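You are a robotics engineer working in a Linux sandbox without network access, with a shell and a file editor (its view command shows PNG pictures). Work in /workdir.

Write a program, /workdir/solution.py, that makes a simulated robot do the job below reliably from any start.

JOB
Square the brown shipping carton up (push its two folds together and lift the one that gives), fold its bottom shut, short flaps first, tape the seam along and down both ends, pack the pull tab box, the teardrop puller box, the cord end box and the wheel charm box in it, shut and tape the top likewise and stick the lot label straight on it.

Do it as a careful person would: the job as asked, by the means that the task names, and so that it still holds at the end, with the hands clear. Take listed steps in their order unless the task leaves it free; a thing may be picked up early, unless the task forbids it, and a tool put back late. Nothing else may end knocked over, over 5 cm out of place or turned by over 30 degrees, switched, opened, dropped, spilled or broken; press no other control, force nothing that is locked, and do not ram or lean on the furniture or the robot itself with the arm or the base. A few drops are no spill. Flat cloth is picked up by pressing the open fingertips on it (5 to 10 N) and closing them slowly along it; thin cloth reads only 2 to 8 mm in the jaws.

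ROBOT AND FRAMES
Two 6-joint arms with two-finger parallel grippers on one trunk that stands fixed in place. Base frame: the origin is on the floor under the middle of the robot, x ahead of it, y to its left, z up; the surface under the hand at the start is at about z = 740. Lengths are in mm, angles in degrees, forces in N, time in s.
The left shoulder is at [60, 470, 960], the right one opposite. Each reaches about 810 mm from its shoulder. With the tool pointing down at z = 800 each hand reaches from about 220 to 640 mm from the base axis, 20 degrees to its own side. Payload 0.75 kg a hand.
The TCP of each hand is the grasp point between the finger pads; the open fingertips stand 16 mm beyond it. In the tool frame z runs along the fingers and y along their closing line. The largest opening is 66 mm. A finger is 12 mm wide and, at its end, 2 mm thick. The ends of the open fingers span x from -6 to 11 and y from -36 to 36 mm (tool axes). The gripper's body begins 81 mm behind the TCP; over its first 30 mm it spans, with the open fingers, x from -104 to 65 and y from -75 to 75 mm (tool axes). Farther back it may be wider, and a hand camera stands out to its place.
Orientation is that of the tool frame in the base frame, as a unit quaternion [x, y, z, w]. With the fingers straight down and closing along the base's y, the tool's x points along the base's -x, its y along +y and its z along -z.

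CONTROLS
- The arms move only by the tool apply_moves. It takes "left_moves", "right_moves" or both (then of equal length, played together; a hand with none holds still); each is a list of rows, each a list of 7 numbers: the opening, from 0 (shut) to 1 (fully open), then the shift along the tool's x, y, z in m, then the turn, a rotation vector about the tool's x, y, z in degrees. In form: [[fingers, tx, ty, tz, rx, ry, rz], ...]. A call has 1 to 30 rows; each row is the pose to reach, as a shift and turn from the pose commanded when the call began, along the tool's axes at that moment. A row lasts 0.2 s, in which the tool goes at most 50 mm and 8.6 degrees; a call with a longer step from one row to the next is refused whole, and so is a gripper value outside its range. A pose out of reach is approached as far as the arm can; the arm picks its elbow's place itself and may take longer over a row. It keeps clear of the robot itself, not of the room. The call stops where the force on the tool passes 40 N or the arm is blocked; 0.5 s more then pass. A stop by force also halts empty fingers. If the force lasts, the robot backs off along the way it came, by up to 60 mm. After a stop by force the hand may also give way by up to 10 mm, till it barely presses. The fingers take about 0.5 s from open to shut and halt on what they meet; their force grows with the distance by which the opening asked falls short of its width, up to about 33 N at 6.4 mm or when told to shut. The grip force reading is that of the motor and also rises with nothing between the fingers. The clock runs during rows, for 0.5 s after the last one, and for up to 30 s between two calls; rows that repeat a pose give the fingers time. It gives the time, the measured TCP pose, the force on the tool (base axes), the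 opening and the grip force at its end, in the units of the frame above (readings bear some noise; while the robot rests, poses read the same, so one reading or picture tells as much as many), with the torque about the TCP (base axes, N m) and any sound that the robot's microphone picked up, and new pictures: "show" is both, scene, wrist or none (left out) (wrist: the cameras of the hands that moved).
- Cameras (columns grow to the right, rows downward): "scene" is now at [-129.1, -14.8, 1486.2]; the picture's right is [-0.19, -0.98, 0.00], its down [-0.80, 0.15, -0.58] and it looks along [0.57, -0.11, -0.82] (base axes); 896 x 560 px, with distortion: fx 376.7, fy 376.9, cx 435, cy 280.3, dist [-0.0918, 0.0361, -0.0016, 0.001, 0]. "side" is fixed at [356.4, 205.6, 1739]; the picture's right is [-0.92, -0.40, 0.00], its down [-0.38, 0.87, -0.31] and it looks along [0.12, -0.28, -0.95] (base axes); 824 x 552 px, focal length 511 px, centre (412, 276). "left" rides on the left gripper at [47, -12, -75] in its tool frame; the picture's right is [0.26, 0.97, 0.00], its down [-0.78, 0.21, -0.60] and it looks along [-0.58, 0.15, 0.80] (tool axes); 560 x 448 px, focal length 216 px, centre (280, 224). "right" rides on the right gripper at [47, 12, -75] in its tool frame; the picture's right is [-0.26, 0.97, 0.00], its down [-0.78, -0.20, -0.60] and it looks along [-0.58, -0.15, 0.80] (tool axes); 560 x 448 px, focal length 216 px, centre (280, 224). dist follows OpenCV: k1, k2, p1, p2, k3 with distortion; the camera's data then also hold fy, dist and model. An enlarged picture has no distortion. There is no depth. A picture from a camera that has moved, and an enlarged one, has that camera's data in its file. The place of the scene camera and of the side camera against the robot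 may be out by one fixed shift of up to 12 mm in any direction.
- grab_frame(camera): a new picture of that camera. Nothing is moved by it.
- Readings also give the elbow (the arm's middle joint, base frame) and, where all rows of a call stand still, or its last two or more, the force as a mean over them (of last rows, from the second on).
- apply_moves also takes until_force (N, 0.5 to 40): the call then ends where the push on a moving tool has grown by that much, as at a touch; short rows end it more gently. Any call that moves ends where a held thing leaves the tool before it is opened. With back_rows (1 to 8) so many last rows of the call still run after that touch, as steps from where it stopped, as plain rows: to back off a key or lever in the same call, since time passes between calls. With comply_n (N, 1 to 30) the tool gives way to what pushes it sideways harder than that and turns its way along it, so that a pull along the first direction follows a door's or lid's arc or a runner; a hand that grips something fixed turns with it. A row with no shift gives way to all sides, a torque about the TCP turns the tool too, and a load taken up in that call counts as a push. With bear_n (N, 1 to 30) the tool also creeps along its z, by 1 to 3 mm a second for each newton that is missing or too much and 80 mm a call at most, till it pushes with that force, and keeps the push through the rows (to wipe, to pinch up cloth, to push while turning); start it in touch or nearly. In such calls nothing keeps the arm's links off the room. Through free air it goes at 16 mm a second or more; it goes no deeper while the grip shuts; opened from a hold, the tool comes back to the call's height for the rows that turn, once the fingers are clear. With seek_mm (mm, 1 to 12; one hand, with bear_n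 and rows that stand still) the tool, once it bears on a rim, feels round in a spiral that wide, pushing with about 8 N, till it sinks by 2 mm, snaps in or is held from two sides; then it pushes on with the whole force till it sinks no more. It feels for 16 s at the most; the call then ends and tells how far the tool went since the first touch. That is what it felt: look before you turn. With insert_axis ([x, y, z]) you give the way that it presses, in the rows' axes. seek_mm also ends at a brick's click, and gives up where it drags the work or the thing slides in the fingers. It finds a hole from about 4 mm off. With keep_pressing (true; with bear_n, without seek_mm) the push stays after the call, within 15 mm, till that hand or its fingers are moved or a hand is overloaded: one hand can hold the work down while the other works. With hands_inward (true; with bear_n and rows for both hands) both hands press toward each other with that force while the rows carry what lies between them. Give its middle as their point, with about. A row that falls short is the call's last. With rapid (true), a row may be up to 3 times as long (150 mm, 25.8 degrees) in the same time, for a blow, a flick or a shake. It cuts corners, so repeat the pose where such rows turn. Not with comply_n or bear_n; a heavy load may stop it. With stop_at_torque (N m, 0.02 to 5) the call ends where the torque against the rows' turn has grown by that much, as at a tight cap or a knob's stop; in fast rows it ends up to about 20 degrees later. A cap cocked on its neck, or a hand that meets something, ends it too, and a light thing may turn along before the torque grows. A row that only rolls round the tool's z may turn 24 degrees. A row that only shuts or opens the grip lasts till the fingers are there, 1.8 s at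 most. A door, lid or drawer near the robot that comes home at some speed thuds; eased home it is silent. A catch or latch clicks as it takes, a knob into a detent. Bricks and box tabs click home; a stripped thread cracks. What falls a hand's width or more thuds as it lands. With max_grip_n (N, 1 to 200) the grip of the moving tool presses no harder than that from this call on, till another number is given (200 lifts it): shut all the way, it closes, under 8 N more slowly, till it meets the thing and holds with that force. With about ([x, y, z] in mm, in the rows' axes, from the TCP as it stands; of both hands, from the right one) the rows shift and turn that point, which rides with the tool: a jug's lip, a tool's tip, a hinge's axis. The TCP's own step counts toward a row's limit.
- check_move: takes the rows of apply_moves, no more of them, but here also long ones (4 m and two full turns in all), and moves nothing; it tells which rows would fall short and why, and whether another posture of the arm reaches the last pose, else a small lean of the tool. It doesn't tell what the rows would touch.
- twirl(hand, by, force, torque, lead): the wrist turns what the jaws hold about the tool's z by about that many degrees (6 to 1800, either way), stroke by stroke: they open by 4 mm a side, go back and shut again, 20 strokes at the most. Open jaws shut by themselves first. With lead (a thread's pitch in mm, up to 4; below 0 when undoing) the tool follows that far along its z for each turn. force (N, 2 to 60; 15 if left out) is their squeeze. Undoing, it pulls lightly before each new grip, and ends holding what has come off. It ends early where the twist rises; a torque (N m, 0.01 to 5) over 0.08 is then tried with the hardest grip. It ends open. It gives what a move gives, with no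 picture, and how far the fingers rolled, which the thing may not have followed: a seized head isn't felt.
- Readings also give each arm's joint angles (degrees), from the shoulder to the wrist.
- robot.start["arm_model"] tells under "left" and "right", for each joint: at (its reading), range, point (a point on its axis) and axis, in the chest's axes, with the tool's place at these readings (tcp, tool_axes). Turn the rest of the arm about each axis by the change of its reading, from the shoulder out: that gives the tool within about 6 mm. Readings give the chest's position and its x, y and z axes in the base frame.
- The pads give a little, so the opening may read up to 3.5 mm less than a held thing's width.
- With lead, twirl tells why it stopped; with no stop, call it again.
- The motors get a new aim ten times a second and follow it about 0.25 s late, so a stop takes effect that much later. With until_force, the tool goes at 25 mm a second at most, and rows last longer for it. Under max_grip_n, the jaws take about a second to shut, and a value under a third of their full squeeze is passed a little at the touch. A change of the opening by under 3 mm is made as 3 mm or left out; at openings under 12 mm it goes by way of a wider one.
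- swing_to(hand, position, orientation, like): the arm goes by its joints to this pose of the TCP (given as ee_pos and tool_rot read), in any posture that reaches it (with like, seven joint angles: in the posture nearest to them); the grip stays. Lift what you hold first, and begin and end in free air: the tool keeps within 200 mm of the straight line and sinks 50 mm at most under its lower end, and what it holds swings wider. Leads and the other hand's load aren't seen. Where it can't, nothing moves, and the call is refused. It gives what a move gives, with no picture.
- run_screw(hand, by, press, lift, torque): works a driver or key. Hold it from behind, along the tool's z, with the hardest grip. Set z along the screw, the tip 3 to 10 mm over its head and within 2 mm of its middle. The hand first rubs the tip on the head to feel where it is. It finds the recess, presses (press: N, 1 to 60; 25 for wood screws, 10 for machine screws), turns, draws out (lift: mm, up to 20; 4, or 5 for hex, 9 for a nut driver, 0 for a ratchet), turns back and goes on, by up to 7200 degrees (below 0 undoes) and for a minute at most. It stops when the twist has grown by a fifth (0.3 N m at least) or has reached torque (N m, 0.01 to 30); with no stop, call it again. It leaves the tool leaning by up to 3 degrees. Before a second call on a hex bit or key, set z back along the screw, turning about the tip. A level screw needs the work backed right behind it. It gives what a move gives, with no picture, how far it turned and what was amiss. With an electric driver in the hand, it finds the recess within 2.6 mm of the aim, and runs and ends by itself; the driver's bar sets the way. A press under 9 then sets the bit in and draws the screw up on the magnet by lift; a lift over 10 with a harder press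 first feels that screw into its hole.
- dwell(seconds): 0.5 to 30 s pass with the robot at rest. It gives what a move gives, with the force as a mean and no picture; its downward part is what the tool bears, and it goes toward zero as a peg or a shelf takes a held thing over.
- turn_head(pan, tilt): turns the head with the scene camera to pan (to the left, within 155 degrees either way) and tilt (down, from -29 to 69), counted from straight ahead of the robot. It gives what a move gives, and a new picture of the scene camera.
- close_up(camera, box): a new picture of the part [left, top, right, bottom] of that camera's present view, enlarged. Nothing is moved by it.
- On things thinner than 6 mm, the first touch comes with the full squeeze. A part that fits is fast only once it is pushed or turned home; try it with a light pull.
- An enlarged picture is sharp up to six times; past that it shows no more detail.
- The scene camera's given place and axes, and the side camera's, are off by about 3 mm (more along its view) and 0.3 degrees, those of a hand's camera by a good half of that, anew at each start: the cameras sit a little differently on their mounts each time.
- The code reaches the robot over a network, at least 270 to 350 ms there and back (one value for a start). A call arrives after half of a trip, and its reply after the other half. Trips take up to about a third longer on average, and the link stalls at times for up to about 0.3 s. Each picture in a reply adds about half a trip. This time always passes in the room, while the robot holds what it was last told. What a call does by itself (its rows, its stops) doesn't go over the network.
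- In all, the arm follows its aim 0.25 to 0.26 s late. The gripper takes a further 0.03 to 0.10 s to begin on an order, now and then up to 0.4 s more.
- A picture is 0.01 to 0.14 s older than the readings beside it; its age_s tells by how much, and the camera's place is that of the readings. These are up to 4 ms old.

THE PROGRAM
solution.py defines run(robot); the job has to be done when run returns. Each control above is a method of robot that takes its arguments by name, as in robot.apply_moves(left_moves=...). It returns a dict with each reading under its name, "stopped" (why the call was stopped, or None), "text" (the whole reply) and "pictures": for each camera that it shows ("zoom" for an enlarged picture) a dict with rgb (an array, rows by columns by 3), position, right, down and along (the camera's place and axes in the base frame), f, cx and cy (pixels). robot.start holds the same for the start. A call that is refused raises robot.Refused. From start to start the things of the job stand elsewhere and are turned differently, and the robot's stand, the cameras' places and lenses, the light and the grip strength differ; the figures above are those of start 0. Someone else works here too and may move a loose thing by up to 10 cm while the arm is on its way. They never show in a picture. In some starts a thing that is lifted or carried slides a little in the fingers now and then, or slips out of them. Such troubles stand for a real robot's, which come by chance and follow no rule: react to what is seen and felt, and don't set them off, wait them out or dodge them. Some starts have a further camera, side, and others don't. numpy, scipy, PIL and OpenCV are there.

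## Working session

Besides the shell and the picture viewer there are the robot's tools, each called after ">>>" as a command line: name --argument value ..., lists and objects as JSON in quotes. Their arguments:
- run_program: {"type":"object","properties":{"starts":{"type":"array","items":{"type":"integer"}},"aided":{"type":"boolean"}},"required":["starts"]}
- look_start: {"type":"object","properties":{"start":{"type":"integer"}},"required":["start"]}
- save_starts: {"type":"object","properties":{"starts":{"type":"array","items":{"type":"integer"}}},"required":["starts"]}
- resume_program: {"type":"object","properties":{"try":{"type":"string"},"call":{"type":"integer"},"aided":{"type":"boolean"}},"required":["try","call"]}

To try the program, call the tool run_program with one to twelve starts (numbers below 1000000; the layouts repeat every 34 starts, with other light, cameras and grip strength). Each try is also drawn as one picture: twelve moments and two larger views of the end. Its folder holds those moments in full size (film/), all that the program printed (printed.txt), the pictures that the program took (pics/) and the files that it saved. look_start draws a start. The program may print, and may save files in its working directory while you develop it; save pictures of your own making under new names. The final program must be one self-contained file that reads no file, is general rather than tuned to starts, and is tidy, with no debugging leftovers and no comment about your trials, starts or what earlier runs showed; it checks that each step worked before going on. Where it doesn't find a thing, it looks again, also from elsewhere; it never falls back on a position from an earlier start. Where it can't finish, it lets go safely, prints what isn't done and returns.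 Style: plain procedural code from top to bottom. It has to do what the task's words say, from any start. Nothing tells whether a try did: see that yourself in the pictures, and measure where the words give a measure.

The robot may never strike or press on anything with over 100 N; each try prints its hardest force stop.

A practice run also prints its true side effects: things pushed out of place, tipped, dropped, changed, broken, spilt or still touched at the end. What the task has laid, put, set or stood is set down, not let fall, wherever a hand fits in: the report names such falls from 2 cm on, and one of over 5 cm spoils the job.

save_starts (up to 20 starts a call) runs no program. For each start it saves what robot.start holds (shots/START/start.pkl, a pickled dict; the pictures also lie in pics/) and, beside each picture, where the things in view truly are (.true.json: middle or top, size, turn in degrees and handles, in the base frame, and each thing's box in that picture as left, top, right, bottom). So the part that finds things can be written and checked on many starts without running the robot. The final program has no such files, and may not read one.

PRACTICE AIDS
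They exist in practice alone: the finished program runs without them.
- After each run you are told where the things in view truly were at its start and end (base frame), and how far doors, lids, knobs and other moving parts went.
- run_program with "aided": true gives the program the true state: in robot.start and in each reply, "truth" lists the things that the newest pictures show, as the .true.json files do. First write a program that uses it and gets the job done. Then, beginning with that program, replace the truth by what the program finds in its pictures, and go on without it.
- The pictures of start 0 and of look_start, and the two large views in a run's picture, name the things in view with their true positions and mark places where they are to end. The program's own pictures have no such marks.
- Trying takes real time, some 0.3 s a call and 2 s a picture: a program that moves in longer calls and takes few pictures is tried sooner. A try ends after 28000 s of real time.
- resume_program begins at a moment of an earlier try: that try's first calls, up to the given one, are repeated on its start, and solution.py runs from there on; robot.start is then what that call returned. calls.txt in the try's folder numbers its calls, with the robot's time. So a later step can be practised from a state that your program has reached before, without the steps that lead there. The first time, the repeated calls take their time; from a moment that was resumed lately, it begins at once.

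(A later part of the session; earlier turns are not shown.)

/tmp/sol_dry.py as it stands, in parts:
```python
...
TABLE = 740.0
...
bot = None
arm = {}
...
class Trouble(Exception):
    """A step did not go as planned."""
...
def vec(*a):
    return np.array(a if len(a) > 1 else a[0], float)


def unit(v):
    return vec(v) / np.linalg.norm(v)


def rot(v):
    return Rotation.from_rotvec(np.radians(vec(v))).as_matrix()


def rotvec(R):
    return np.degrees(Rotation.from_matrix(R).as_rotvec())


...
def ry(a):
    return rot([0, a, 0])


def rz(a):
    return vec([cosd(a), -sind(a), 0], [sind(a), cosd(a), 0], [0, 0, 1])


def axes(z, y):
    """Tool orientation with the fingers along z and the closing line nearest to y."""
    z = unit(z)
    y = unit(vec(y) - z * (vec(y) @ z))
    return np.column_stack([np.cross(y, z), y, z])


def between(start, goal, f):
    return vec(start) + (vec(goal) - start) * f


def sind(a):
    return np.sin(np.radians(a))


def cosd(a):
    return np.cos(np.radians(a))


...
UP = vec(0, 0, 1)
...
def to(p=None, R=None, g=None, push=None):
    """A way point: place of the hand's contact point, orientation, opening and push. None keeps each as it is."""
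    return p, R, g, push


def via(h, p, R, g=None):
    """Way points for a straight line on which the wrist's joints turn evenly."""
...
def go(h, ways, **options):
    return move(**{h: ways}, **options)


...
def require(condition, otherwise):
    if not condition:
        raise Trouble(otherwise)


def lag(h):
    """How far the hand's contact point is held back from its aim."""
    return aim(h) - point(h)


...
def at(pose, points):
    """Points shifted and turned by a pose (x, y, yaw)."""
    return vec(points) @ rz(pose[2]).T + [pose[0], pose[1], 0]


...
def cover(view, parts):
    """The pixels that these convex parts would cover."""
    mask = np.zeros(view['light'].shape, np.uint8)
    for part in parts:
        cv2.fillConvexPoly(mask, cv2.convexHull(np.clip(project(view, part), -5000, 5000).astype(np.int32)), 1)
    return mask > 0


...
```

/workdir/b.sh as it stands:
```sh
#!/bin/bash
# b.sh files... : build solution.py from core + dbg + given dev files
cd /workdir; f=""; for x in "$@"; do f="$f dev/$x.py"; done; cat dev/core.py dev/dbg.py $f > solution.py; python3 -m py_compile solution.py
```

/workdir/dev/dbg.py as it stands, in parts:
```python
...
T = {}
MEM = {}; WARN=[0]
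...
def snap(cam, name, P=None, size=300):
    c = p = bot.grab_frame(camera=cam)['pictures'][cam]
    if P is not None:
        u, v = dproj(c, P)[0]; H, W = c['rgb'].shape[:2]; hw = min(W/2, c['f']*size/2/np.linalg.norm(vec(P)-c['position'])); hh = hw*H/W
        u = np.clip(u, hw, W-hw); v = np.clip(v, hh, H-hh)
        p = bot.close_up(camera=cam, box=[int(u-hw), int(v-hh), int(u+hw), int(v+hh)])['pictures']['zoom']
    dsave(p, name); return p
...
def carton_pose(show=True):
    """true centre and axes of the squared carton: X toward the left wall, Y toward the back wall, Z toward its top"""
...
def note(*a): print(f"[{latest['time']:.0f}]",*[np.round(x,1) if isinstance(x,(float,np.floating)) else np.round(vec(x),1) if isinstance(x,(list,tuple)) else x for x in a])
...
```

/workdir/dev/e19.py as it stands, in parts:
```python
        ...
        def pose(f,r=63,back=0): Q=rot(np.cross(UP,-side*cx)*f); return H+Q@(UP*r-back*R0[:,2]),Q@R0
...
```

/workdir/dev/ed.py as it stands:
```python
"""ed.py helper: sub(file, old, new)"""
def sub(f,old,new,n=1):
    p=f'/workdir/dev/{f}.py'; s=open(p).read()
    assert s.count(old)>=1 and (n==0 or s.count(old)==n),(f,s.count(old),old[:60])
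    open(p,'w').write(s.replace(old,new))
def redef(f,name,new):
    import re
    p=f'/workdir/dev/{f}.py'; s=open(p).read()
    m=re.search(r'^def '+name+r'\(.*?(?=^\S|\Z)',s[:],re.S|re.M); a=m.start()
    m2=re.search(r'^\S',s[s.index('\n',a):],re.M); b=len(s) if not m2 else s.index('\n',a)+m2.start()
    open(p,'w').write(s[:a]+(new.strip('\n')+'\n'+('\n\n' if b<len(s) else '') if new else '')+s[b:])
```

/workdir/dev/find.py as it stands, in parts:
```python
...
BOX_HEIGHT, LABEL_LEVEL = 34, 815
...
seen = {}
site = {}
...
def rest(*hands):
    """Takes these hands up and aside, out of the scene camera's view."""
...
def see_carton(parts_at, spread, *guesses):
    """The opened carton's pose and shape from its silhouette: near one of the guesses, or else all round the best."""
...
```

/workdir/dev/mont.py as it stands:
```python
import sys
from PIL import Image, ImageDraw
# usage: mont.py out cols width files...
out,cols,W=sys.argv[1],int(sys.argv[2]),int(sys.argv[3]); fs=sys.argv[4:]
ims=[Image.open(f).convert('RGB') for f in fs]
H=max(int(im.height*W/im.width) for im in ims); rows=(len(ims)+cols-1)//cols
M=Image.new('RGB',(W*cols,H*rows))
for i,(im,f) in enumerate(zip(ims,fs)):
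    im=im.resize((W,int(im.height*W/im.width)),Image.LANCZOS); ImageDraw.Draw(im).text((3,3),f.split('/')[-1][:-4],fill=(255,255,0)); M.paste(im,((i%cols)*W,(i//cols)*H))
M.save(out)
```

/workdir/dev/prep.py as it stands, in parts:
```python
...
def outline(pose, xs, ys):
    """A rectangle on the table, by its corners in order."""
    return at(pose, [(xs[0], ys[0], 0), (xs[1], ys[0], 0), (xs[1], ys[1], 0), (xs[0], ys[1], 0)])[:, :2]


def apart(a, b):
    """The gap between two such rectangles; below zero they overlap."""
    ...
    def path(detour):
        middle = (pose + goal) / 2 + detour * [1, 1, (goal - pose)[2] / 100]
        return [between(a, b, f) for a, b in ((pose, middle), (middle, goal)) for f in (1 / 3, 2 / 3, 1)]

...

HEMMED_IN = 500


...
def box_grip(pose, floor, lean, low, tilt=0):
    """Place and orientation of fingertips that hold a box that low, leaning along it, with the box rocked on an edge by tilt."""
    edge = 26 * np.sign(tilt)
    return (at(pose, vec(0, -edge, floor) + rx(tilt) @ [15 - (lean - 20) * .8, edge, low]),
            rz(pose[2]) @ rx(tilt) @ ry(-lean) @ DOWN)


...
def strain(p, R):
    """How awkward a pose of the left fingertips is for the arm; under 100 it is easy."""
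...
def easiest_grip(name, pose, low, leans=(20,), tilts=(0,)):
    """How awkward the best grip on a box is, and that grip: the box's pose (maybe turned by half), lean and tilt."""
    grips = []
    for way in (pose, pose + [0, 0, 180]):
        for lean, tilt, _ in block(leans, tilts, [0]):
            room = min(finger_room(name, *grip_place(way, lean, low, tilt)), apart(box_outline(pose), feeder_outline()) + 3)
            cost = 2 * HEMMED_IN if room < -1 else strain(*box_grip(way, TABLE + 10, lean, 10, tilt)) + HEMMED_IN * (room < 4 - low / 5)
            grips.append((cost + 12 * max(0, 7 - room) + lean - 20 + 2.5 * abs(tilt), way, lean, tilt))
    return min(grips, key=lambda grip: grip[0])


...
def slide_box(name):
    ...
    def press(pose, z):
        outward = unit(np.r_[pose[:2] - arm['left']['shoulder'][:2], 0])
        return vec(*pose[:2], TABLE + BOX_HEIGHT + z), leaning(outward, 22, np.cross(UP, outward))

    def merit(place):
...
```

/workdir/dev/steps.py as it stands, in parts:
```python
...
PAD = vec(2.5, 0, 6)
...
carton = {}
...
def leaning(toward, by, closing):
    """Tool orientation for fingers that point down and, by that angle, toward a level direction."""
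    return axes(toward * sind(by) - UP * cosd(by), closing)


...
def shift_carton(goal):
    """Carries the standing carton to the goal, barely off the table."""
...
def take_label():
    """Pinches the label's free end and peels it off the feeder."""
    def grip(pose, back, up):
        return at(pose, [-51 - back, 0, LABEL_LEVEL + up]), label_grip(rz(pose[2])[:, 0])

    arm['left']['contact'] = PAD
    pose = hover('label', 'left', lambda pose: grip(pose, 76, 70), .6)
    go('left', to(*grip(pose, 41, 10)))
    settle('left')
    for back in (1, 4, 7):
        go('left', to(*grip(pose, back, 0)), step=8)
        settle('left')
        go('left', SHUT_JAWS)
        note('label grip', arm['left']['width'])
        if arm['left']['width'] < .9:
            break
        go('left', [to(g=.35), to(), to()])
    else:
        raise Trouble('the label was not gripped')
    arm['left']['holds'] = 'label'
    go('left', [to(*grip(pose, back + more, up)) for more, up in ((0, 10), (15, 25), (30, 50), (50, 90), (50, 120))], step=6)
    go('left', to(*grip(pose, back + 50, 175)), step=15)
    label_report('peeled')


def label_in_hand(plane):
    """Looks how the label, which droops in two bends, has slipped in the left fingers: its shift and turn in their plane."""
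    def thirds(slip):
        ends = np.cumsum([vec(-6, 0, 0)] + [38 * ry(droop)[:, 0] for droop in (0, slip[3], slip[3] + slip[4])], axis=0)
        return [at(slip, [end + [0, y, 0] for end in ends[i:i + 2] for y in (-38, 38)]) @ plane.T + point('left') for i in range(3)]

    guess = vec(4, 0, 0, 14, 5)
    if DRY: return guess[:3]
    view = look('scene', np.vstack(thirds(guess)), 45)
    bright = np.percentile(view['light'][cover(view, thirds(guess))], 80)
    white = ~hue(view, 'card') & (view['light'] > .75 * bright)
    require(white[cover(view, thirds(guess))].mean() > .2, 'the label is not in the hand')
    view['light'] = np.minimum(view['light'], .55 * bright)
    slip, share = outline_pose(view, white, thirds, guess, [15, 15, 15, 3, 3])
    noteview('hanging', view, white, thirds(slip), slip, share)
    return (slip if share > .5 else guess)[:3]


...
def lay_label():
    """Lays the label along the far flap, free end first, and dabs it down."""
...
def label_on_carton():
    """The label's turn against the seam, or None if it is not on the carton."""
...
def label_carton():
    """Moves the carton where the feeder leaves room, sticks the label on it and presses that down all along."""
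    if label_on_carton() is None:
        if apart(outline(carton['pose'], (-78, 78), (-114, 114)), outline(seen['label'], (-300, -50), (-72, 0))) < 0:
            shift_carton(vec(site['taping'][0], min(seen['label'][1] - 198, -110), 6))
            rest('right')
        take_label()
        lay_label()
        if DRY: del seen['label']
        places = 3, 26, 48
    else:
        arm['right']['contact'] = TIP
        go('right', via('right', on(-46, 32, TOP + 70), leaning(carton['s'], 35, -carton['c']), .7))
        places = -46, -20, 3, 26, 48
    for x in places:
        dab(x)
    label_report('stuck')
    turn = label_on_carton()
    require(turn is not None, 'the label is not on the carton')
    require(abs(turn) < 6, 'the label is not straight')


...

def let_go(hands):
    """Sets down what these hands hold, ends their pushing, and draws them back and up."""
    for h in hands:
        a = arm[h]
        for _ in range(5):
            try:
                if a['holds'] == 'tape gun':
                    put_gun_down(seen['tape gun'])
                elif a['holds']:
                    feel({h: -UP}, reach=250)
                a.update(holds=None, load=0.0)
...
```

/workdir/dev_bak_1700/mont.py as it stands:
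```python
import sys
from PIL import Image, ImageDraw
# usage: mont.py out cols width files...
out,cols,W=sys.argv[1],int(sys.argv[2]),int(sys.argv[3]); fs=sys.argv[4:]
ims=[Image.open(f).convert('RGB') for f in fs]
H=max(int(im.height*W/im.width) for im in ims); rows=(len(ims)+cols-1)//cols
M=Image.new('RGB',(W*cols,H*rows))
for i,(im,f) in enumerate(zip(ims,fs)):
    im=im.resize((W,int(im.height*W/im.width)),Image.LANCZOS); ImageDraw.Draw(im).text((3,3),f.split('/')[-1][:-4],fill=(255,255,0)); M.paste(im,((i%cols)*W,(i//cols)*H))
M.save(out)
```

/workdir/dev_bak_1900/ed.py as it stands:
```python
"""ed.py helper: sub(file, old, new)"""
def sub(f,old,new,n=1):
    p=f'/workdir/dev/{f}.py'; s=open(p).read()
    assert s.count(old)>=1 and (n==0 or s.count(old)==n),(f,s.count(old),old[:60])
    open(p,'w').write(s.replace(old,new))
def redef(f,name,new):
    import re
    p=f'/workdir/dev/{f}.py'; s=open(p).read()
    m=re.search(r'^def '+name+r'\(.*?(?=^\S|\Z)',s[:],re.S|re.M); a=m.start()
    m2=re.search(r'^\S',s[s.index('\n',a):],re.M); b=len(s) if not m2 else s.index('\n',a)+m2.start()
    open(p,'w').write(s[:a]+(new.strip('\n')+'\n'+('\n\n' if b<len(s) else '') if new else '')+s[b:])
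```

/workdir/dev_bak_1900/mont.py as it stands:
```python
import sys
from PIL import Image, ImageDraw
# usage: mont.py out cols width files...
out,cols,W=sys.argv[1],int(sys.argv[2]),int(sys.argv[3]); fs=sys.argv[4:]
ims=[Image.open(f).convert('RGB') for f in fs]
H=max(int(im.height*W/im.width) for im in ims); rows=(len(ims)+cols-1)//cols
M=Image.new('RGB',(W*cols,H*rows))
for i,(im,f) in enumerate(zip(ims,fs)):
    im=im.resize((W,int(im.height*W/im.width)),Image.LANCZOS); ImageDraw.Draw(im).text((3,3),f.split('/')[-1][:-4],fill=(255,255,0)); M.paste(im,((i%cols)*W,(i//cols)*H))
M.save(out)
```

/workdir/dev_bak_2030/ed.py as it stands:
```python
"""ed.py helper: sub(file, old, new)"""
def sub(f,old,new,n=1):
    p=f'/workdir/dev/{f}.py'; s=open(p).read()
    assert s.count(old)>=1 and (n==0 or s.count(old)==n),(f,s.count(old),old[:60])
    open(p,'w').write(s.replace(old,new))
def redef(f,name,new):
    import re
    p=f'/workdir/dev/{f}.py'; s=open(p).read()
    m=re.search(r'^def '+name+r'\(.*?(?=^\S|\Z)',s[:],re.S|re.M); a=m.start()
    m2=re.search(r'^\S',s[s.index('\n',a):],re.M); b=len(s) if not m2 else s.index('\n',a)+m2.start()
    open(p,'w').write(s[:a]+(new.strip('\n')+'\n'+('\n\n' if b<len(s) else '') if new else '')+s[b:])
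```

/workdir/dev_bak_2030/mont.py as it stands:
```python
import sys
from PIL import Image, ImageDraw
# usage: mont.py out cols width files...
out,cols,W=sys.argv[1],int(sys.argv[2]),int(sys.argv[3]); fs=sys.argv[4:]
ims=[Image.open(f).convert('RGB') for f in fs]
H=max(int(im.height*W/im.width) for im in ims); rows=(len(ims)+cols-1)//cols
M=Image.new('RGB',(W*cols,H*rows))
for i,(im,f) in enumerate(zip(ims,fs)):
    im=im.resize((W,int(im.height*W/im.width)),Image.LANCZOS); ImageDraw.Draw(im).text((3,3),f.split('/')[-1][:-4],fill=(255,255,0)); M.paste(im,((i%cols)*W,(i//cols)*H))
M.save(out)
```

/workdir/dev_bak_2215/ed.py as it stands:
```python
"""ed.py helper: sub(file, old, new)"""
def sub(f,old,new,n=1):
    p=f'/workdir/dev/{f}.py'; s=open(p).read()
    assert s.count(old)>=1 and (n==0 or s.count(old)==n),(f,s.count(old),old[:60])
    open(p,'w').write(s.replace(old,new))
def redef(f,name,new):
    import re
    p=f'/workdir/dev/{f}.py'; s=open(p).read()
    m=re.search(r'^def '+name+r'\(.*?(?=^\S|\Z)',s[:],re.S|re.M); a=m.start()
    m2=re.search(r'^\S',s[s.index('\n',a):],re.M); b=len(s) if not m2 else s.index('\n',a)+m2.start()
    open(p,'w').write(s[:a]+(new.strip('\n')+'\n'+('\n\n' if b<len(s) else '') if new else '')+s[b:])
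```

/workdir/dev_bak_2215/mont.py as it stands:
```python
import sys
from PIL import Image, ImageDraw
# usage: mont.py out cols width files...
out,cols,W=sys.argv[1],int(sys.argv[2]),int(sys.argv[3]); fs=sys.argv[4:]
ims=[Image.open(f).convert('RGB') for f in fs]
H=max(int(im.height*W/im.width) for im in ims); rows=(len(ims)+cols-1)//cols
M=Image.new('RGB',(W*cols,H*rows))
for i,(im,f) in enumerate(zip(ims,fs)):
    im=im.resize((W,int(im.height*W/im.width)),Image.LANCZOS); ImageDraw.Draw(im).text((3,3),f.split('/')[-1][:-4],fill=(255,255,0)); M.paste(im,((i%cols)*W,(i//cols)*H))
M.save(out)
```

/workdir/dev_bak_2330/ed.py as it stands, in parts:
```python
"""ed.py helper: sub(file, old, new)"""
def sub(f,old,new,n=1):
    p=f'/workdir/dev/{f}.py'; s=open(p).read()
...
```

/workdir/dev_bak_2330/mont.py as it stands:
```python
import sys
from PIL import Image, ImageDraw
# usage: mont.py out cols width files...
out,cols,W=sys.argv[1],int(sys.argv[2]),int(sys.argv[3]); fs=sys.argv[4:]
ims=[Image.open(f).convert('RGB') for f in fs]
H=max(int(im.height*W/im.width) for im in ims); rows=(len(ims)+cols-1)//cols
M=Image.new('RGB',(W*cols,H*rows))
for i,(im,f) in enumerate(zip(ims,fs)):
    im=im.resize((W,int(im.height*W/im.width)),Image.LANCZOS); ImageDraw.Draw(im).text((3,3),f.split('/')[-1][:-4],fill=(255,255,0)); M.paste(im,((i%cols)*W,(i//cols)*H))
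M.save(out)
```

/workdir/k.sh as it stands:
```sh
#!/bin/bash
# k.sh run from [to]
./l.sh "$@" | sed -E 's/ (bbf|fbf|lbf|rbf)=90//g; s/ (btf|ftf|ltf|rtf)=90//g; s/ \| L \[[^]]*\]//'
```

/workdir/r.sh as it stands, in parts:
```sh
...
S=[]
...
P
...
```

```bash
cd /workdir && cp -r dev dev_bak_0010 && cat > /tmp/p1.py <<'E'
import sys; sys.path.insert(0,'/workdir/dev')
from ed import *
sub('steps',"""    go('left', to(*grip(pose, back + 50, 175)), step=15)
""","")
sub('prep',"HEMMED_IN = 500\n","HEMMED_IN, NEAREST_GRIP = 500, 255\n")
sub('prep',"""            cost = 2 * HEMMED_IN if room < -1 else strain(*box_grip(way, TABLE + 10, lean, 10, tilt)) + HEMMED_IN * (room < 4 - low / 5)
""","""            cost = 2 * HEMMED_IN
            if room >= -1 and pose[0] > NEAREST_GRIP:
                cost = strain(*box_grip(way, TABLE + 10, lean, 10, tilt)) + HEMMED_IN * (room < 4 - low / 5)
""")
sub('prep',"""        outward = unit(np.r_[pose[:2] - arm['left']['shoulder'][:2], 0])
        return vec(*pose[:2], TABLE + BOX_HEIGHT + z), leaning(outward, 22, np.cross(UP, outward))
""","""        outward = np.r_[pose[:2] - arm['left']['shoulder'][:2], 0]
        lean = np.interp(np.linalg.norm(outward), [450, 600], [0, 22]) if pose[0] < 320 else 22
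        return vec(*pose[:2], TABLE + BOX_HEIGHT + z), leaning(unit(outward), lean, np.cross(UP, outward))
""")
sub('steps',"""            let_go(hands)
            require(not any(arm[h]['holds'] for h in hands), 'the tape gun could not be set down')
""","""            let_go([h for h in hands if arm[h]['holds'] != 'label'])
            require(arm['right']['holds'] != 'tape gun', 'the tape gun could not be set down')
""")
sub('steps',"""    if label_on_carton() is None:
        if apart(outline(carton['pose'], (-78, 78), (-114, 114)), outline(seen['label'], (-300, -50), (-72, 0))) < 0:
            shift_carton(vec(site['taping'][0], min(seen['label'][1] - 198, -110), 6))
            rest('right')
        take_label()
        lay_label()
""","""    if not arm['left']['holds'] and label_on_carton() is None:
        if apart(outline(carton['pose'], (-78, 78), (-114, 114)), outline(seen['label'], (-300, -50), (-72, 0))) < 0:
            shift_carton(vec(site['taping'][0], min(seen['label'][1] - 198, -110), 6))
            rest('right')
        take_label()
    if arm['left']['holds']:
        lay_label()
""")
sub('steps',"""    require(white[cover(view, thirds(guess))].mean() > .2, 'the label is not in the hand')
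""","""    if white[cover(view, thirds(guess))].mean() < .2:
        arm['left']['holds'] = None
        raise Trouble('the label is not in the hand')
""")
E
python3 /tmp/p1.py && cat > dev/e44.py <<'E'
VAR=open('/workdir/dev/e44.py') and 0
def stand_carton_up(goal):
    def pinch(Q, middle, bend=0, back=0):
        R = ry(bend) @ axes([cosd(30), sind(30), 0], -UP)
        return middle + Q @ ([-46, 0, 76.5] + ry(bend) @ [-62, 0, 0] - back * R[:, 2]), Q @ R
    def rp(tag,Q,m):
        MEM['side']='side' in bot.start['pictures']
        c,F=carton_pose(False); sx=F[:,0]*np.sign(F[:,0]@Q[:,1])
        note(tag,'dc',c-m,'y-axis in plan frame',100*(Q.T@sx),'z',100*(Q.T@F[:,2]),'lag',lag('right'),'F',arm['right']['force'],'w',arm['right']['width'],' '.join(f"{''.join(w[0] for w in n.split()[1:])}={t['now']:.0f}" for n, t in sorted(T.items()) if 'now' in t and abs(t['now']) > 1.5))
        snap('scene',tag,m,500)
    a = arm['right']
    a['contact'] = PAD
    shape = seen['tube'] = see_carton(tube, [40, 40, 20, 5], seen['tube'])
    lying, middle = rz(shape[2]), at(shape, [0, -75 * cosd(shape[3]), 818])
    p, R = pinch(lying, middle, 15, 45)
    go('right', via('right', p + 60 * UP, R, .8) + [to(p - 4 * UP)])
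    rp('s0',lying,middle)
    go('right', [to(pinch(lying, middle, 15)[0] - 8 * UP), to(g=.4), to(*pinch(lying, middle, 15), 0), to(), to(), to()], step=15)
    a['holds'] = 'carton'
    rp('s1',lying,middle)
    go('right', to(*pinch(lying, middle + 25 * UP, 5)), step=10)
    rp('s2',lying,middle+25*UP)
    upright, halfway = rz(goal[2]) @ ry(90), vec(goal[0], middle[1], 862)
    turn = rotvec(upright @ lying.T)
    for f in (.25,.5,.75,1):
        Q=rot(turn * f) @ lying if VAR==0 else rz(between(shape[2],goal[2],f))@ry(90*f)
        m=between(middle, halfway, f) + (10 + 40 * sind(162 * f)) * UP
        go('right', to(*pinch(Q,m)), step=25, turn=5); rp(f's3_{int(f*100)}',Q,m)
    go('right', to(*pinch(upright, vec(*goal[:2], 880))), step=25, turn=5); rp('s4',upright,vec(*goal[:2], 880))
    go('right', [to(*pinch(upright, vec(*goal[:2], 859))), to()], step=6); rp('s5',upright,vec(*goal[:2], 859))
    raise Done
E
sed -i '1s/.*/VAR=0/' dev/e44.py; ./r.sh 106_start102:stand && ./b.sh _state vision find steps prep main tail e44; sed -n 85,94p dev/dbg.py | cut -c1-300; sed -n 24,38p dev/dbg.py | cut -c1-250
```

```text
def carton_true():
    """centre and axes (x along length left->right wall, y front->back wall, z bottom->top) of the erected carton"""
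    tru(); X=Z=None; pts=[]
    A=lambda n,k='axis': vec(T[n][k])
    print('   T',{n[2:]:(t.get('pivot'),t.get('axis'),t.get('now')) for n,t in T.items() if n.startswith('C ') and 'pivot' in t}, T.get('C'), T.get('C inside'))
def carton_pose(show=True):
    """true centre and axes of the squared carton: X toward the left wall, Y toward the back wall, Z toward its top"""
    tru(); rows=[];
    loc={'left bottom flap':(-112,0,-42),'right bottom flap':(112,0,-42),'left top flap':(-112,0,42),'right top flap':(112,0,42),'front bottom flap':(0,-76,-46),'back bottom flap':(0,77,-46),'front top flap':(0,-76,46),'back top flap':(0,77,46)}
    A=[];B=[]
def snap(cam, name, P=None, size=300):
    c = p = bot.grab_frame(camera=cam)['pictures'][cam]
    if P is not None:
        u, v = dproj(c, P)[0]; H, W = c['rgb'].shape[:2]; hw = min(W/2, c['f']*size/2/np.linalg.norm(vec(P)-c['position'])); hh = hw*H/W
        u = np.clip(u, hw, W-hw); v = np.clip(v, hh, H-hh)
        p = bot.close_up(camera=cam, box=[int(u-hw), int(v-hh), int(u+hw), int(v+hh)])['pictures']['zoom']
    dsave(p, name); return p
def tru(*names, cams=('scene', 'side')):
    T.clear()
    for c in cams:
        if c=='side' and not MEM.get('side'): continue
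        for t in bot.grab_frame(camera=c).get('truth') or []: T[t['name'].replace('brown shipping carton', 'C')] = t
    for n, t in T.items():
        if any(k in n for k in names): print('   ', n, {k: v for k, v in t.items() if k in ('centre', 'top', 'yaw', 'tilt', 'now', 'foot_top_z')})
    return T106_start102 ['195 366.9 s dwell']
```

>>> resume_program --try "106_start102" --call 195 --aided true

```text
start 102: the program ran to its end; ended at 407 s after 39 calls; force stops 0; side effects: lot carton back bottom is still touched; picture: runs/107_start102/film.png
truly, at the start (base frame, mm): brown shipping carton middle [525.0, -171.0, 742.0], turned -94.0 degrees; pull tab box middle [416.0, 33.0, 757.0], turned -2.0 degrees; brown shipping carton inside top [486.0, -168.0, 818.0], turned -94.0 degrees; teardrop puller box middle [402.0, 156.0, 757.0], turned -176.0 degrees; cord end box middle [527.0, 40.0, 757.0], turned -67.0 degrees; wheel charm box middle [536.0, 160.0, 757.0], turned 7.0 degrees; lot label middle [645.0, 87.0, 815.0], turned -95.0 degrees; brown shipping carton left bottom flap middle [448.0, -130.0, 748.0], turned to 0.0 degrees (shut 90.0, open 0.0); brown shipping carton front bottom flap middle [442.0, -165.0, 742.0], turned to 0.0 degrees (shut 90.0, open 0.0); brown shipping carton left wall middle [528.0, -136.0, 748.0], turned to 2.0 degrees (shut 90.0, open 0.0); brown shipping carton back bottom flap middle [431.0, -314.0, 751.0], turned to 0.0 degrees (shut 90.0, open 0.0); brown shipping carton back wall middle [514.0, -320.0, 751.0], turned to 178.0 degrees (shut 90.0, open 0.0); brown shipping carton left top flap middle [608.0, -142.0, 748.0], turned to 0.0 degrees (shut 90.0, open 0.0); brown shipping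 carton front top flap middle [609.0, -177.0, 742.0], turned to 0.0 degrees (shut 90.0, open 0.0); label feeder middle [671.0, 84.0, 777.0], turned -95.0 degrees; brown shipping carton back top flap middle [598.0, -326.0, 751.0], turned to 0.0 degrees (shut 90.0, open 0.0)
truly, at the end (base frame, mm): brown shipping carton middle [403.0, -181.0, 857.0], turned -90.0 degrees; pull tab box middle [489.0, 288.0, 757.0], turned -90.0 degrees; brown shipping carton inside top [437.0, -155.0, 932.0], turned -90.0 degrees; teardrop puller box middle [405.0, 291.0, 757.0], turned 89.0 degrees; cord end box middle [577.0, 292.0, 757.0], turned -90.0 degrees; wheel charm box middle [321.0, 292.0, 757.0], turned 90.0 degrees; lot label middle [645.0, 87.0, 815.0], turned -95.0 degrees; brown shipping carton back bottom flap middle [455.0, -33.0, 957.0], turned to -35.4 degrees (shut 90.0, open 0.0); brown shipping carton back wall middle [487.0, -58.0, 888.0], turned to 45.0 degrees (shut 90.0, open 0.0); brown shipping carton left bottom flap middle [393.0, 6.0, 892.0], turned to -1.2 degrees (shut 90.0, open 0.0); brown shipping carton left wall middle [444.0, -15.0, 835.0], turned to 135.0 degrees (shut 90.0, open 0.0); brown shipping carton front bottom flap middle [349.0, -159.0, 918.0], turned to 0.1 degrees (shut 90.0, open 0.0); brown shipping carton right bottom flap middle [395.0, -203.0, 968.0], turned to 0.0 degrees (shut 90.0, open 0.0); brown shipping carton back top flap middle [542.0, -79.0, 828.0], turned to -2.6 degrees (shut 90.0, open 0.0); brown shipping carton right wall middle [446.0, -224.0, 910.0], turned to 135.0 degrees (shut 90.0, open 0.0); brown shipping carton left top flap middle [497.0, -37.0, 779.0], turned to 5.9 degrees (shut 90.0, open 0.0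)
truly, parts that move: brown shipping carton left bottom flap turns from 90 (shut) to 0 (open) degrees: 0 at the start, -1.4 to 0 on the way, -1.2 at the end; brown shipping carton front bottom flap turns from 90 (shut) to 0 (open) degrees: 0 at the start, -0.1 to 0.1 on the way, 0.1 at the end; brown shipping carton left wall turns from 90 (shut) to 0 (open) degrees: 2 at the start, 2 to 135 on the way, 135 at the end; brown shipping carton back bottom flap turns from 90 (shut) to 0 (open) degrees: 0 at the start, -37.4 to 0.6 on the way, -35.4 at the end; brown shipping carton back wall turns from 90 (shut) to 0 (open) degrees: 178 at the start, 45 to 178 on the way, 45 at the end; brown shipping carton left top flap turns from 90 (shut) to 0 (open) degrees: 0 at the start, 0 to 5.9 on the way, 5.9 at the end; brown shipping carton front top flap turns from 90 (shut) to 0 (open) degrees: 0 at the start, 0 to 0.1 on the way, 0 at the end; brown shipping carton back top flap turns from 90 (shut) to 0 (open) degrees: 0 at the start, -2.6 to 0 on the way, -2.6 at the end
```

```bash
cd /workdir && cut -c1-250 runs/107_start102/out.txt; ls runs/107_start102; cd runs/107_start102; python3 ../../dev/mont.py ../../v/a.png 3 560 s0.png s1.png s2.png s3_25.png s3_50.png s3_75.png s3_100.png s4.png s5.png
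```

```text
[367] -- stand
[367] carton01 [ 517.5 -181.9  -40.3   87.4] share 0.79
[375] s0 dc [1.5 4.4 0.4] y-axis in plan frame [  1.7 100.    1.1] z [100.   -1.7   0.1] lag [0.5 0.1 0.5] F [0.4 2.2 3.2] w 53.0 bw=92 lw=88 rw=88
[380] s1 dc [-0.1  5.8  2. ] y-axis in plan frame [ 3.7 99.9  1.7] z [99.9 -3.6 -3.4] lag [-0.7  0.1 -1.3] F [ 2.1  5.7 -6.7] w 2.7 bbf=-9 bw=93 lw=87 rw=87
[383] s2 dc [-5.3 11.7 -6.4] y-axis in plan frame [ 3.7 99.9  2.6] z [ 99.4  -3.4 -10. ] lag [ 0.6 -0.6  1.6] F [-3.5 -9.6  3. ] w 2.3 bw=93 lw=87 rw=87
[386] s3_25 dc [ 3.4  4.2 -1.3] y-axis in plan frame [ 3.6 99.9  3.4] z [99.8 -3.7  4.7] lag [0.6 0.5 0.3] F [ 5.4 10.9 -4. ] w 2.3 bbf=-2 bw=93 lw=87 rw=87
[390] s3_50 dc [15.4  3.1 -1.5] y-axis in plan frame [ 3.4 99.8  5.5] z [98.9 -4.1 14.3] lag [-1.5  0.6 -1.3] F [ 0.6  0.2 -4.7] w 2.3 bbf=-6 bw=95 lw=85 rw=85
[393] s3_75 dc [38.3 -1.6 -9.7] y-axis in plan frame [ 2.4 99.6  8.7] z [93.3 -5.4 35.5] lag [-4.2  3.4 -4.7] F [-6.7 -5.5 -2.2] w 3.5 bbf=-14 bw=91 lw=89 rw=89
[397] s3_100 dc [ 70.2  -1.4 -12.2] y-axis in plan frame [ 4.2 99.6  7.6] z [68.4 -8.5 72.4] lag [ -6.2  -4.9 -28.8] F [-8.1 -1.4 15. ] w 4.3 bbf=-37 bw=78 lw=102 rw=102
[402] s4 dc [ 67.6 -79.1  -6.1] y-axis in plan frame [ 37.9  90.3 -20. ] z [ 76.9 -18.8  61. ] lag [-5.5  3.9 -2.1] F [-13.1 -10.6  -1.7] w 2.3 bbf=-34 bw=45 ltf=3 lw=135 rw=135
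[405] s5 dc [ 60.9 -70.7  12.1] y-axis in plan frame [ 45.   87.  -19.9] z [ 72.9 -23.   64.5] lag [  5.3 -12.6 -14.3] F [10.3 10.  16. ] w 2.7 bbf=-35 btf=-3 bw=45 ltf=6 lw=135 rw=135
calls.txt
carton01.pkl
carton01.png
film
film.png
log.txt
out.txt
pics
printed.txt
s0.json
s0.png
s1.json
s1.png
s2.json
s2.png
s3_100.json
s3_100.png
s3_25.json
s3_25.png
s3_50.json
s3_50.png
s3_75.json
s3_75.png
s4.json
s4.png
s5.json
s5.png
solution.py
```

View /workdir/v/a.png

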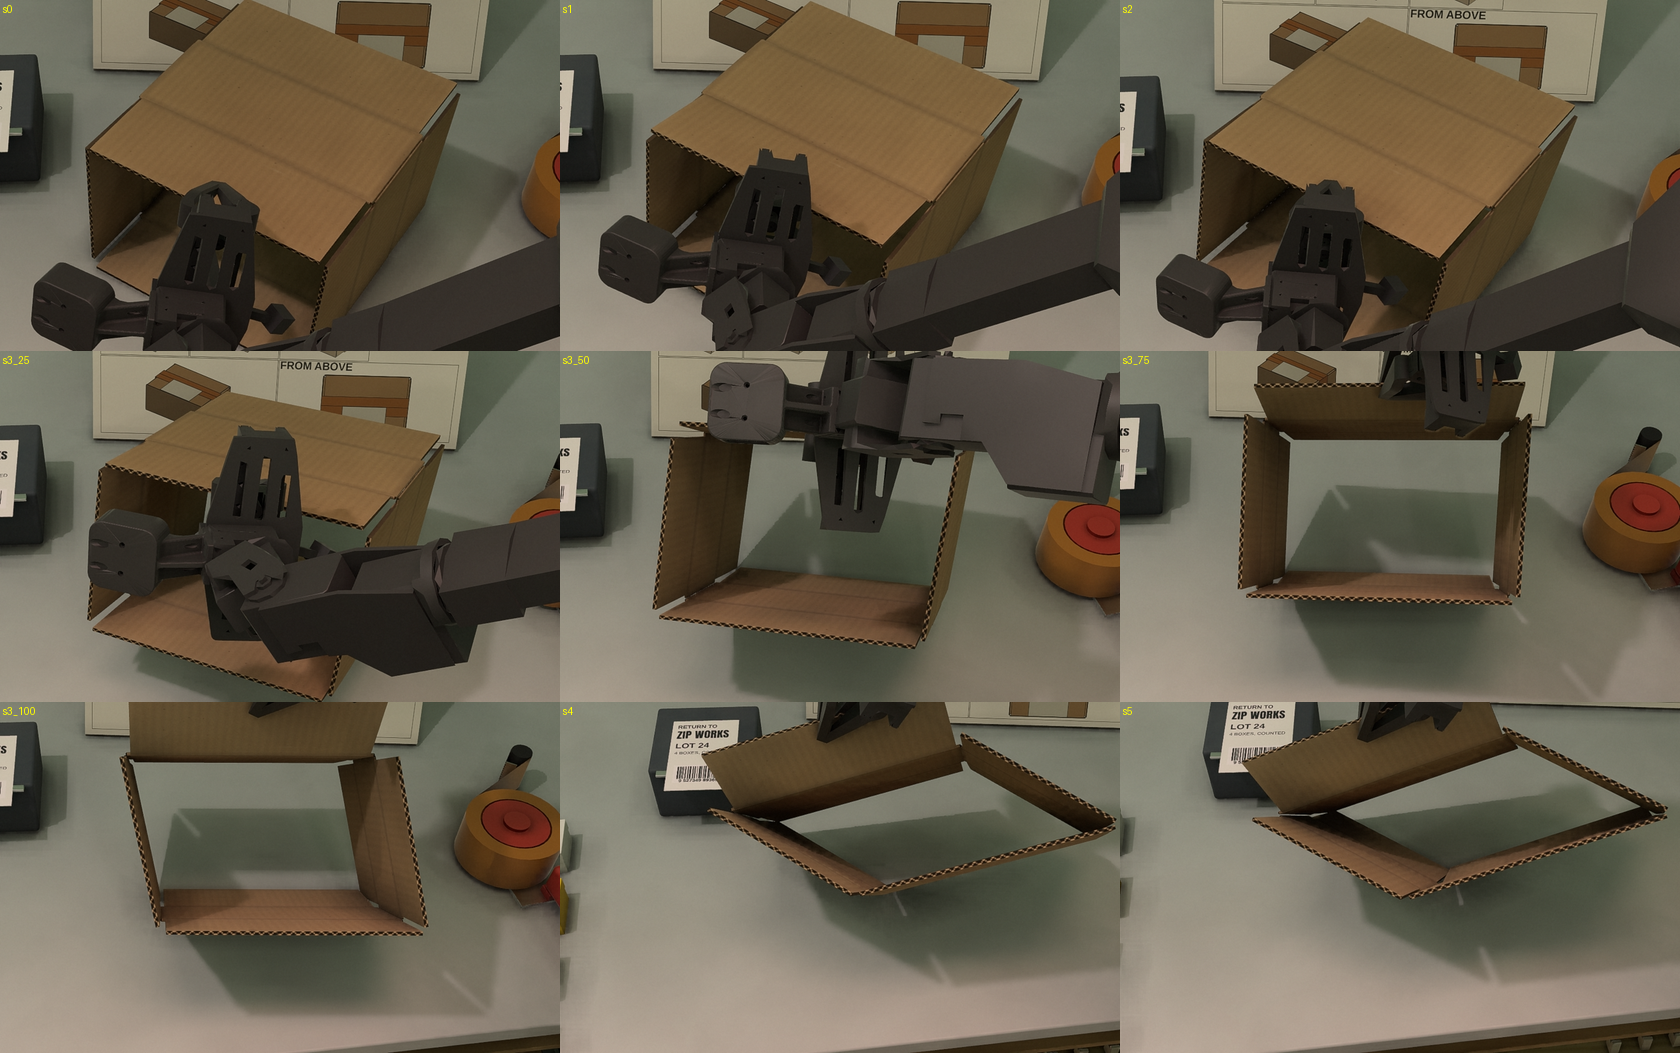

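```bash
cd /workdir && cat > /tmp/p2.py <<'E'
import sys; sys.path.insert(0,'/workdir/dev')
from ed import *
sub('prep',"""    upright, halfway = rz(goal[2]) @ ry(90), vec(goal[0], middle[1], 862)
    turn = rotvec(upright @ lying.T)
    go('right', [to(*pinch(rot(turn * f) @ lying, between(middle, halfway, f) + (10 + 40 * sind(162 * f)) * UP)) for f in (.25, .5, .75, 1)]
       + [to(*pinch(upright, vec(*goal[:2], 880)))], step=25, turn=5)
""","""    upright, way = rz(goal[2]) @ ry(90), []
    for f in (.25, .5, .75, 1):
        Q = rot(f * rotvec(upright @ lying.T)) @ lying
        lowest_corner = np.abs(Q[2]) @ [122, 114, 78]
        way.append(to(*pinch(Q, vec(between(middle, goal, f)[0], middle[1], TABLE + 22 + 10 * f + lowest_corner))))
    go('right', way + [to(*pinch(upright, vec(*goal[:2], 885)))], step=25, turn=5)
""")
sub('e44',"""        m=between(middle, halfway, f) + (10 + 40 * sind(162 * f)) * UP
""","""        m=vec(between(middle, goal, f)[0], middle[1], TABLE + 22 + 10 * f + np.abs(Q[2]) @ [122, 114, 78])
""")
sub('e44',"880","885",0)
E
python3 /tmp/p2.py;  ./b.sh _state vision find steps prep main tail e44
```

```text
(no output)
```

>>> resume_program --try "106_start102" --call 195 --aided true

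```text
start 102: the program ran to its end; ended at 408 s after 39 calls; force stops 0; side effects: lot carton back bottom is still touched; picture: runs/108_start102/film.png
truly, at the start (base frame, mm): brown shipping carton middle [525.0, -171.0, 742.0], turned -94.0 degrees; pull tab box middle [416.0, 33.0, 757.0], turned -2.0 degrees; brown shipping carton inside top [486.0, -168.0, 818.0], turned -94.0 degrees; teardrop puller box middle [402.0, 156.0, 757.0], turned -176.0 degrees; cord end box middle [527.0, 40.0, 757.0], turned -67.0 degrees; wheel charm box middle [536.0, 160.0, 757.0], turned 7.0 degrees; lot label middle [645.0, 87.0, 815.0], turned -95.0 degrees; brown shipping carton left bottom flap middle [448.0, -130.0, 748.0], turned to 0.0 degrees (shut 90.0, open 0.0); brown shipping carton front bottom flap middle [442.0, -165.0, 742.0], turned to 0.0 degrees (shut 90.0, open 0.0); brown shipping carton left wall middle [528.0, -136.0, 748.0], turned to 2.0 degrees (shut 90.0, open 0.0); brown shipping carton back bottom flap middle [431.0, -314.0, 751.0], turned to 0.0 degrees (shut 90.0, open 0.0); brown shipping carton back wall middle [514.0, -320.0, 751.0], turned to 178.0 degrees (shut 90.0, open 0.0); brown shipping carton left top flap middle [608.0, -142.0, 748.0], turned to 0.0 degrees (shut 90.0, open 0.0); brown shipping carton front top flap middle [609.0, -177.0, 742.0], turned to 0.0 degrees (shut 90.0, open 0.0); label feeder middle [671.0, 84.0, 777.0], turned -95.0 degrees; brown shipping carton back top flap middle [598.0, -326.0, 751.0], turned to 0.0 degrees (shut 90.0, open 0.0)
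truly, at the end (base frame, mm): brown shipping carton middle [312.0, -29.0, 868.0], turned -91.0 degrees; pull tab box middle [489.0, 288.0, 757.0], turned -90.0 degrees; brown shipping carton inside top [390.0, -29.0, 905.0], turned -91.0 degrees; teardrop puller box middle [405.0, 291.0, 757.0], turned 89.0 degrees; cord end box middle [577.0, 292.0, 757.0], turned -90.0 degrees; wheel charm box middle [321.0, 292.0, 757.0], turned 90.0 degrees; lot label middle [645.0, 87.0, 815.0], turned -95.0 degrees; brown shipping carton back bottom flap middle [467.0, -42.0, 947.0], turned to 1.8 degrees (shut 90.0, open 0.0); brown shipping carton back wall middle [465.0, -43.0, 863.0], turned to 94.9 degrees (shut 90.0, open 0.0); brown shipping carton right bottom flap middle [390.0, -146.0, 947.0], turned to 0.0 degrees (shut 90.0, open 0.0); brown shipping carton left bottom flap middle [393.0, 78.0, 943.0], turned to -1.2 degrees (shut 90.0, open 0.0); brown shipping carton front bottom flap middle [315.0, -27.0, 952.0], turned to 0.1 degrees (shut 90.0, open 0.0); brown shipping carton right wall middle [387.0, -148.0, 867.0], turned to 85.1 degrees (shut 90.0, open 0.0); brown shipping carton left wall middle [390.0, 76.0, 864.0], turned to 85.1 degrees (shut 90.0, open 0.0); brown shipping carton back top flap middle [461.0, -44.0, 779.0], turned to 1.5 degrees (shut 90.0, open 0.0); brown shipping carton right top flap middle [384.0, -149.0, 787.0], turned to 0.0 degrees (shut 90.0, open 0.0)
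truly, parts that move: brown shipping carton left bottom flap turns from 90 (shut) to 0 (open) degrees: 0 at the start, -1.2 to 0 on the way, -1.2 at the end; brown shipping carton front bottom flap turns from 90 (shut) to 0 (open) degrees: 0 at the start, 0 to 0.1 on the way, 0.1 at the end; brown shipping carton left wall turns from 90 (shut) to 0 (open) degrees: 2 at the start, 2 to 88.4 on the way, 85.1 at the end; brown shipping carton back bottom flap turns from 90 (shut) to 0 (open) degrees: 0 at the start, -9.6 to 1.8 on the way, 1.8 at the end; brown shipping carton back wall turns from 90 (shut) to 0 (open) degrees: 178 at the start, 91.6 to 178 on the way, 94.9 at the end; brown shipping carton left top flap turns from 90 (shut) to 0 (open) degrees: 0 at the start, 0 to 0 on the way, 0 at the end; brown shipping carton front top flap turns from 90 (shut) to 0 (open) degrees: 0 at the start, 0 to 0 on the way, 0 at the end; brown shipping carton back top flap turns from 90 (shut) to 0 (open) degrees: 0 at the start, 0 to 1.5 on the way, 1.5 at the end
```

```bash
cd /workdir && cut -c1-250 runs/108_start102/out.txt; grep -o "stand_carton_up.*" runs/108_start102/log.txt | cut -c1-150
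```

```text
[367] -- stand
[367] carton01 [ 517.4 -182.   -40.2   87.5] share 0.79
[375] s0 dc [1.4 4.5 0.4] y-axis in plan frame [  1.7 100.    1. ] z [100.   -1.7   0. ] lag [ 1.2 -0.1  0.4] F [0.3 2.4 3.2] w 53.0 bw=92 lw=88 rw=88
[380] s1 dc [0.4 5.5 1.7] y-axis in plan frame [ 3.4 99.9  1.3] z [99.9 -3.4 -2.9] lag [-0.7 -0.1 -0.6] F [ 1.   2.9 -6.4] w 2.7 bbf=-9 bw=92 lw=88 rw=88
[383] s2 dc [-5.3 11.3 -6.5] y-axis in plan frame [ 3.5 99.9  2.2] z [ 99.4  -3.3 -10.4] lag [ 0.4 -0.6  1. ] F [-3.4 -9.6  3.1] w 2.3 bw=93 lw=87 rw=87
[386] s3_25 dc [-2.   6.6 -4.8] y-axis in plan frame [ 3.9 99.9  2.9] z [99.9 -3.8 -2.3] lag [0.5 0.4 1.7] F [ 5.5 11.1 -3.3] w 2.3 bw=93 lw=87 rw=87
[390] s3_50 dc [-0.2  9.6 -1.6] y-axis in plan frame [ 3.3 99.9  3.5] z [99.9 -3.3 -0.8] lag [-0.1 -0.8 -0.3] F [ 0.1 -0.6 -6.7] w 2.3 bw=94 lw=86 rw=86
[394] s3_75 dc [-0.1  7.1 -4.5] y-axis in plan frame [ 4.  99.9  2.7] z [99.9 -4.1  1.5] lag [-0.2  1.5  1.5] F [-9.  -6.4 -6.3] w 2.3 bw=95 lw=85 rw=85
[397] s3_100 dc [ 1.2  7.2 -5.1] y-axis in plan frame [ 4.6 99.8  3.6] z [99.8 -4.8  3.6] lag [-1.   1.  -0.1] F [-11.4  -4.9  -4.9] w 2.3 bw=95 lw=85 rw=85
[402] s4 dc [-0.3  7.3 -8.6] y-axis in plan frame [ 4.2 99.9  3.1] z [99.8 -4.3  3.7] lag [0.2 0.4 2.5] F [-15.6 -11.2  -5.1] w 2.3 bbf=-2 bw=95 lw=85 rw=85
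[406] s5 dc [3.6 8.7 6.3] y-axis in plan frame [ 2.1 99.9  3.6] z [99.9 -2.  -2.9] lag [-7.2  2.3 -7.3] F [ 9.8  4.2 13.4] w 2.3 bbf=2 bw=95 lw=85 rw=85
stand_carton_up:2357 r [391 -109 917] e[-1.2 0.1 -0.4] r[0 0 0] F[0 2 3] w53.0 q[71 33 104 -88 74 53]
stand_carton_up:2359 r [434 -116 911] e[0.7 0.1 0.6] r[-1 0 0] F[1 3 -6] w2.7 q[65 35 101 -92 70 51]
stand_carton_up:2362 r [433 -115 925] e[-0.4 0.6 -1 ] r[0 0 -0] F[-3 -10 3] w2.3 q[66 38 100 -97 77 50]
stand_carton_up:2369 r [428 -137 1005] e[-0.5 -0.4 -1.7] r[0 0 -0] F[6 11 -3] w2.3 q[62 14 108 -83 56 30]
stand_carton_up:2369 r [436 -159 1053] e[0.1 0.8 0.3] r[0 0 0] F[0 -1 -7] w2.3 q[50 2 101 -39 43 -14]
stand_carton_up:2369 r [450 -176 1051] e[0.2 -1.5 -1.5] r[-0 -0 0] F[-9 -6 -6] w2.3 q[35 5 90 4 53 -55]
stand_carton_up:2369 r [461 -185 1002] e[1 -1 0.1] r[-0 -0 -0] F[-11 -5 -5] w2.3 q[24 18 81 29 70 -73]
stand_carton_up:2370 r [462 -45 993] e[-0.2 -0.4 -2.5] r[-0 0 0] F[-16 -11 -5] w2.3 q[39 35 56 24 71 -56]
stand_carton_up:2371 r [462 -45 967] e[7.2 -2.3 7.3] r[1 -1 -1] F[10 4 13] w2.3 q[38 35 60 25 67 -58]
```

```bash
cd /workdir && ./b.sh vision find steps prep main tail && (python3 dev/dry.py 3 22 2>&1 | tail -12 | cut -c1-200) ; CUT=130 ./k.sh 106_start101 square stand | head -70
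```

```text
== layout 3
L stand_carton_up:2250 r [462. -45. 993.] [ 39.  33.  56.  24.  71. -55.] jump 25
L tape_up:1445 tape_seam:1381 r [ 428. -225.  782.] [  36.   17.  144. -165.   81.   -2.] fore 168
L label_carton:1683 lay_label:1642 l [345. -64. 966.] [ 59.  22. 100. 133.  13. -47.] pitch 13
L label_carton:1683 lay_label:1646 l [319. -74. 928.] [ 62.  26. 104. 158.  17. -72.] pitch 13
== layout 22
L tape_up:1445 tape_seam:1381 r [ 428. -225.  782.] [  36.   17.  144. -165.   81.   -2.] fore 168
[233] -- square
 >> stopped in row 1 (left hand): the force on the tool passed its limit at 40 N 
[285] lip in 25 4.3
[292] lip 742.1 6.5 2.0
[303] off lip [1.9 -1.2 0.7]
[330] lip in 25 7.8
[333] lip 742.1 7.5 6.7
[345] off lip [0.5 0.2 -1.6]
[366] lip in 25 4.0
[369] lip 742.1 5.5 1.8
[381] off lip [-1.2 -2.6 -0.2]
[401] lip in 25 3.7
[405] lip 742.1 6.5 1.8
[417] off lip [0.5 -0.9 0.2]
Trying again, as the lip of the carton was not felt.
[511] lip in 25 3.9
[514] lip 742.0 6.5 1.8
[526] off lip [1.2 0.3 0.6]
[548] lip in 25 7.7
[552] lip 742.0 7.5 6.6
[564] off lip [1. -0.8 2.2]
[582] lip in 25 7.5
[587] lip 742.0 5.5 -0.3
[600] off lip [0.5 -1.5 -0.8]
[616] lip in 25 7.8
[621] lip 742.0 6.5 6.8
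[633] off lip [1.1 -1.8 0.8]
Trying again, as the lip of the carton was not felt.
[710] search flat carton
[762] lip in 50 3.5
[765] lip 742.1 6.5 2.5
[789] seat 0.1
[800] seat 0.1
[805] seat 0.1
[817] seat 0.1
[834] off lip [2.3 -1.1 0.5]
[867] -- stand
```

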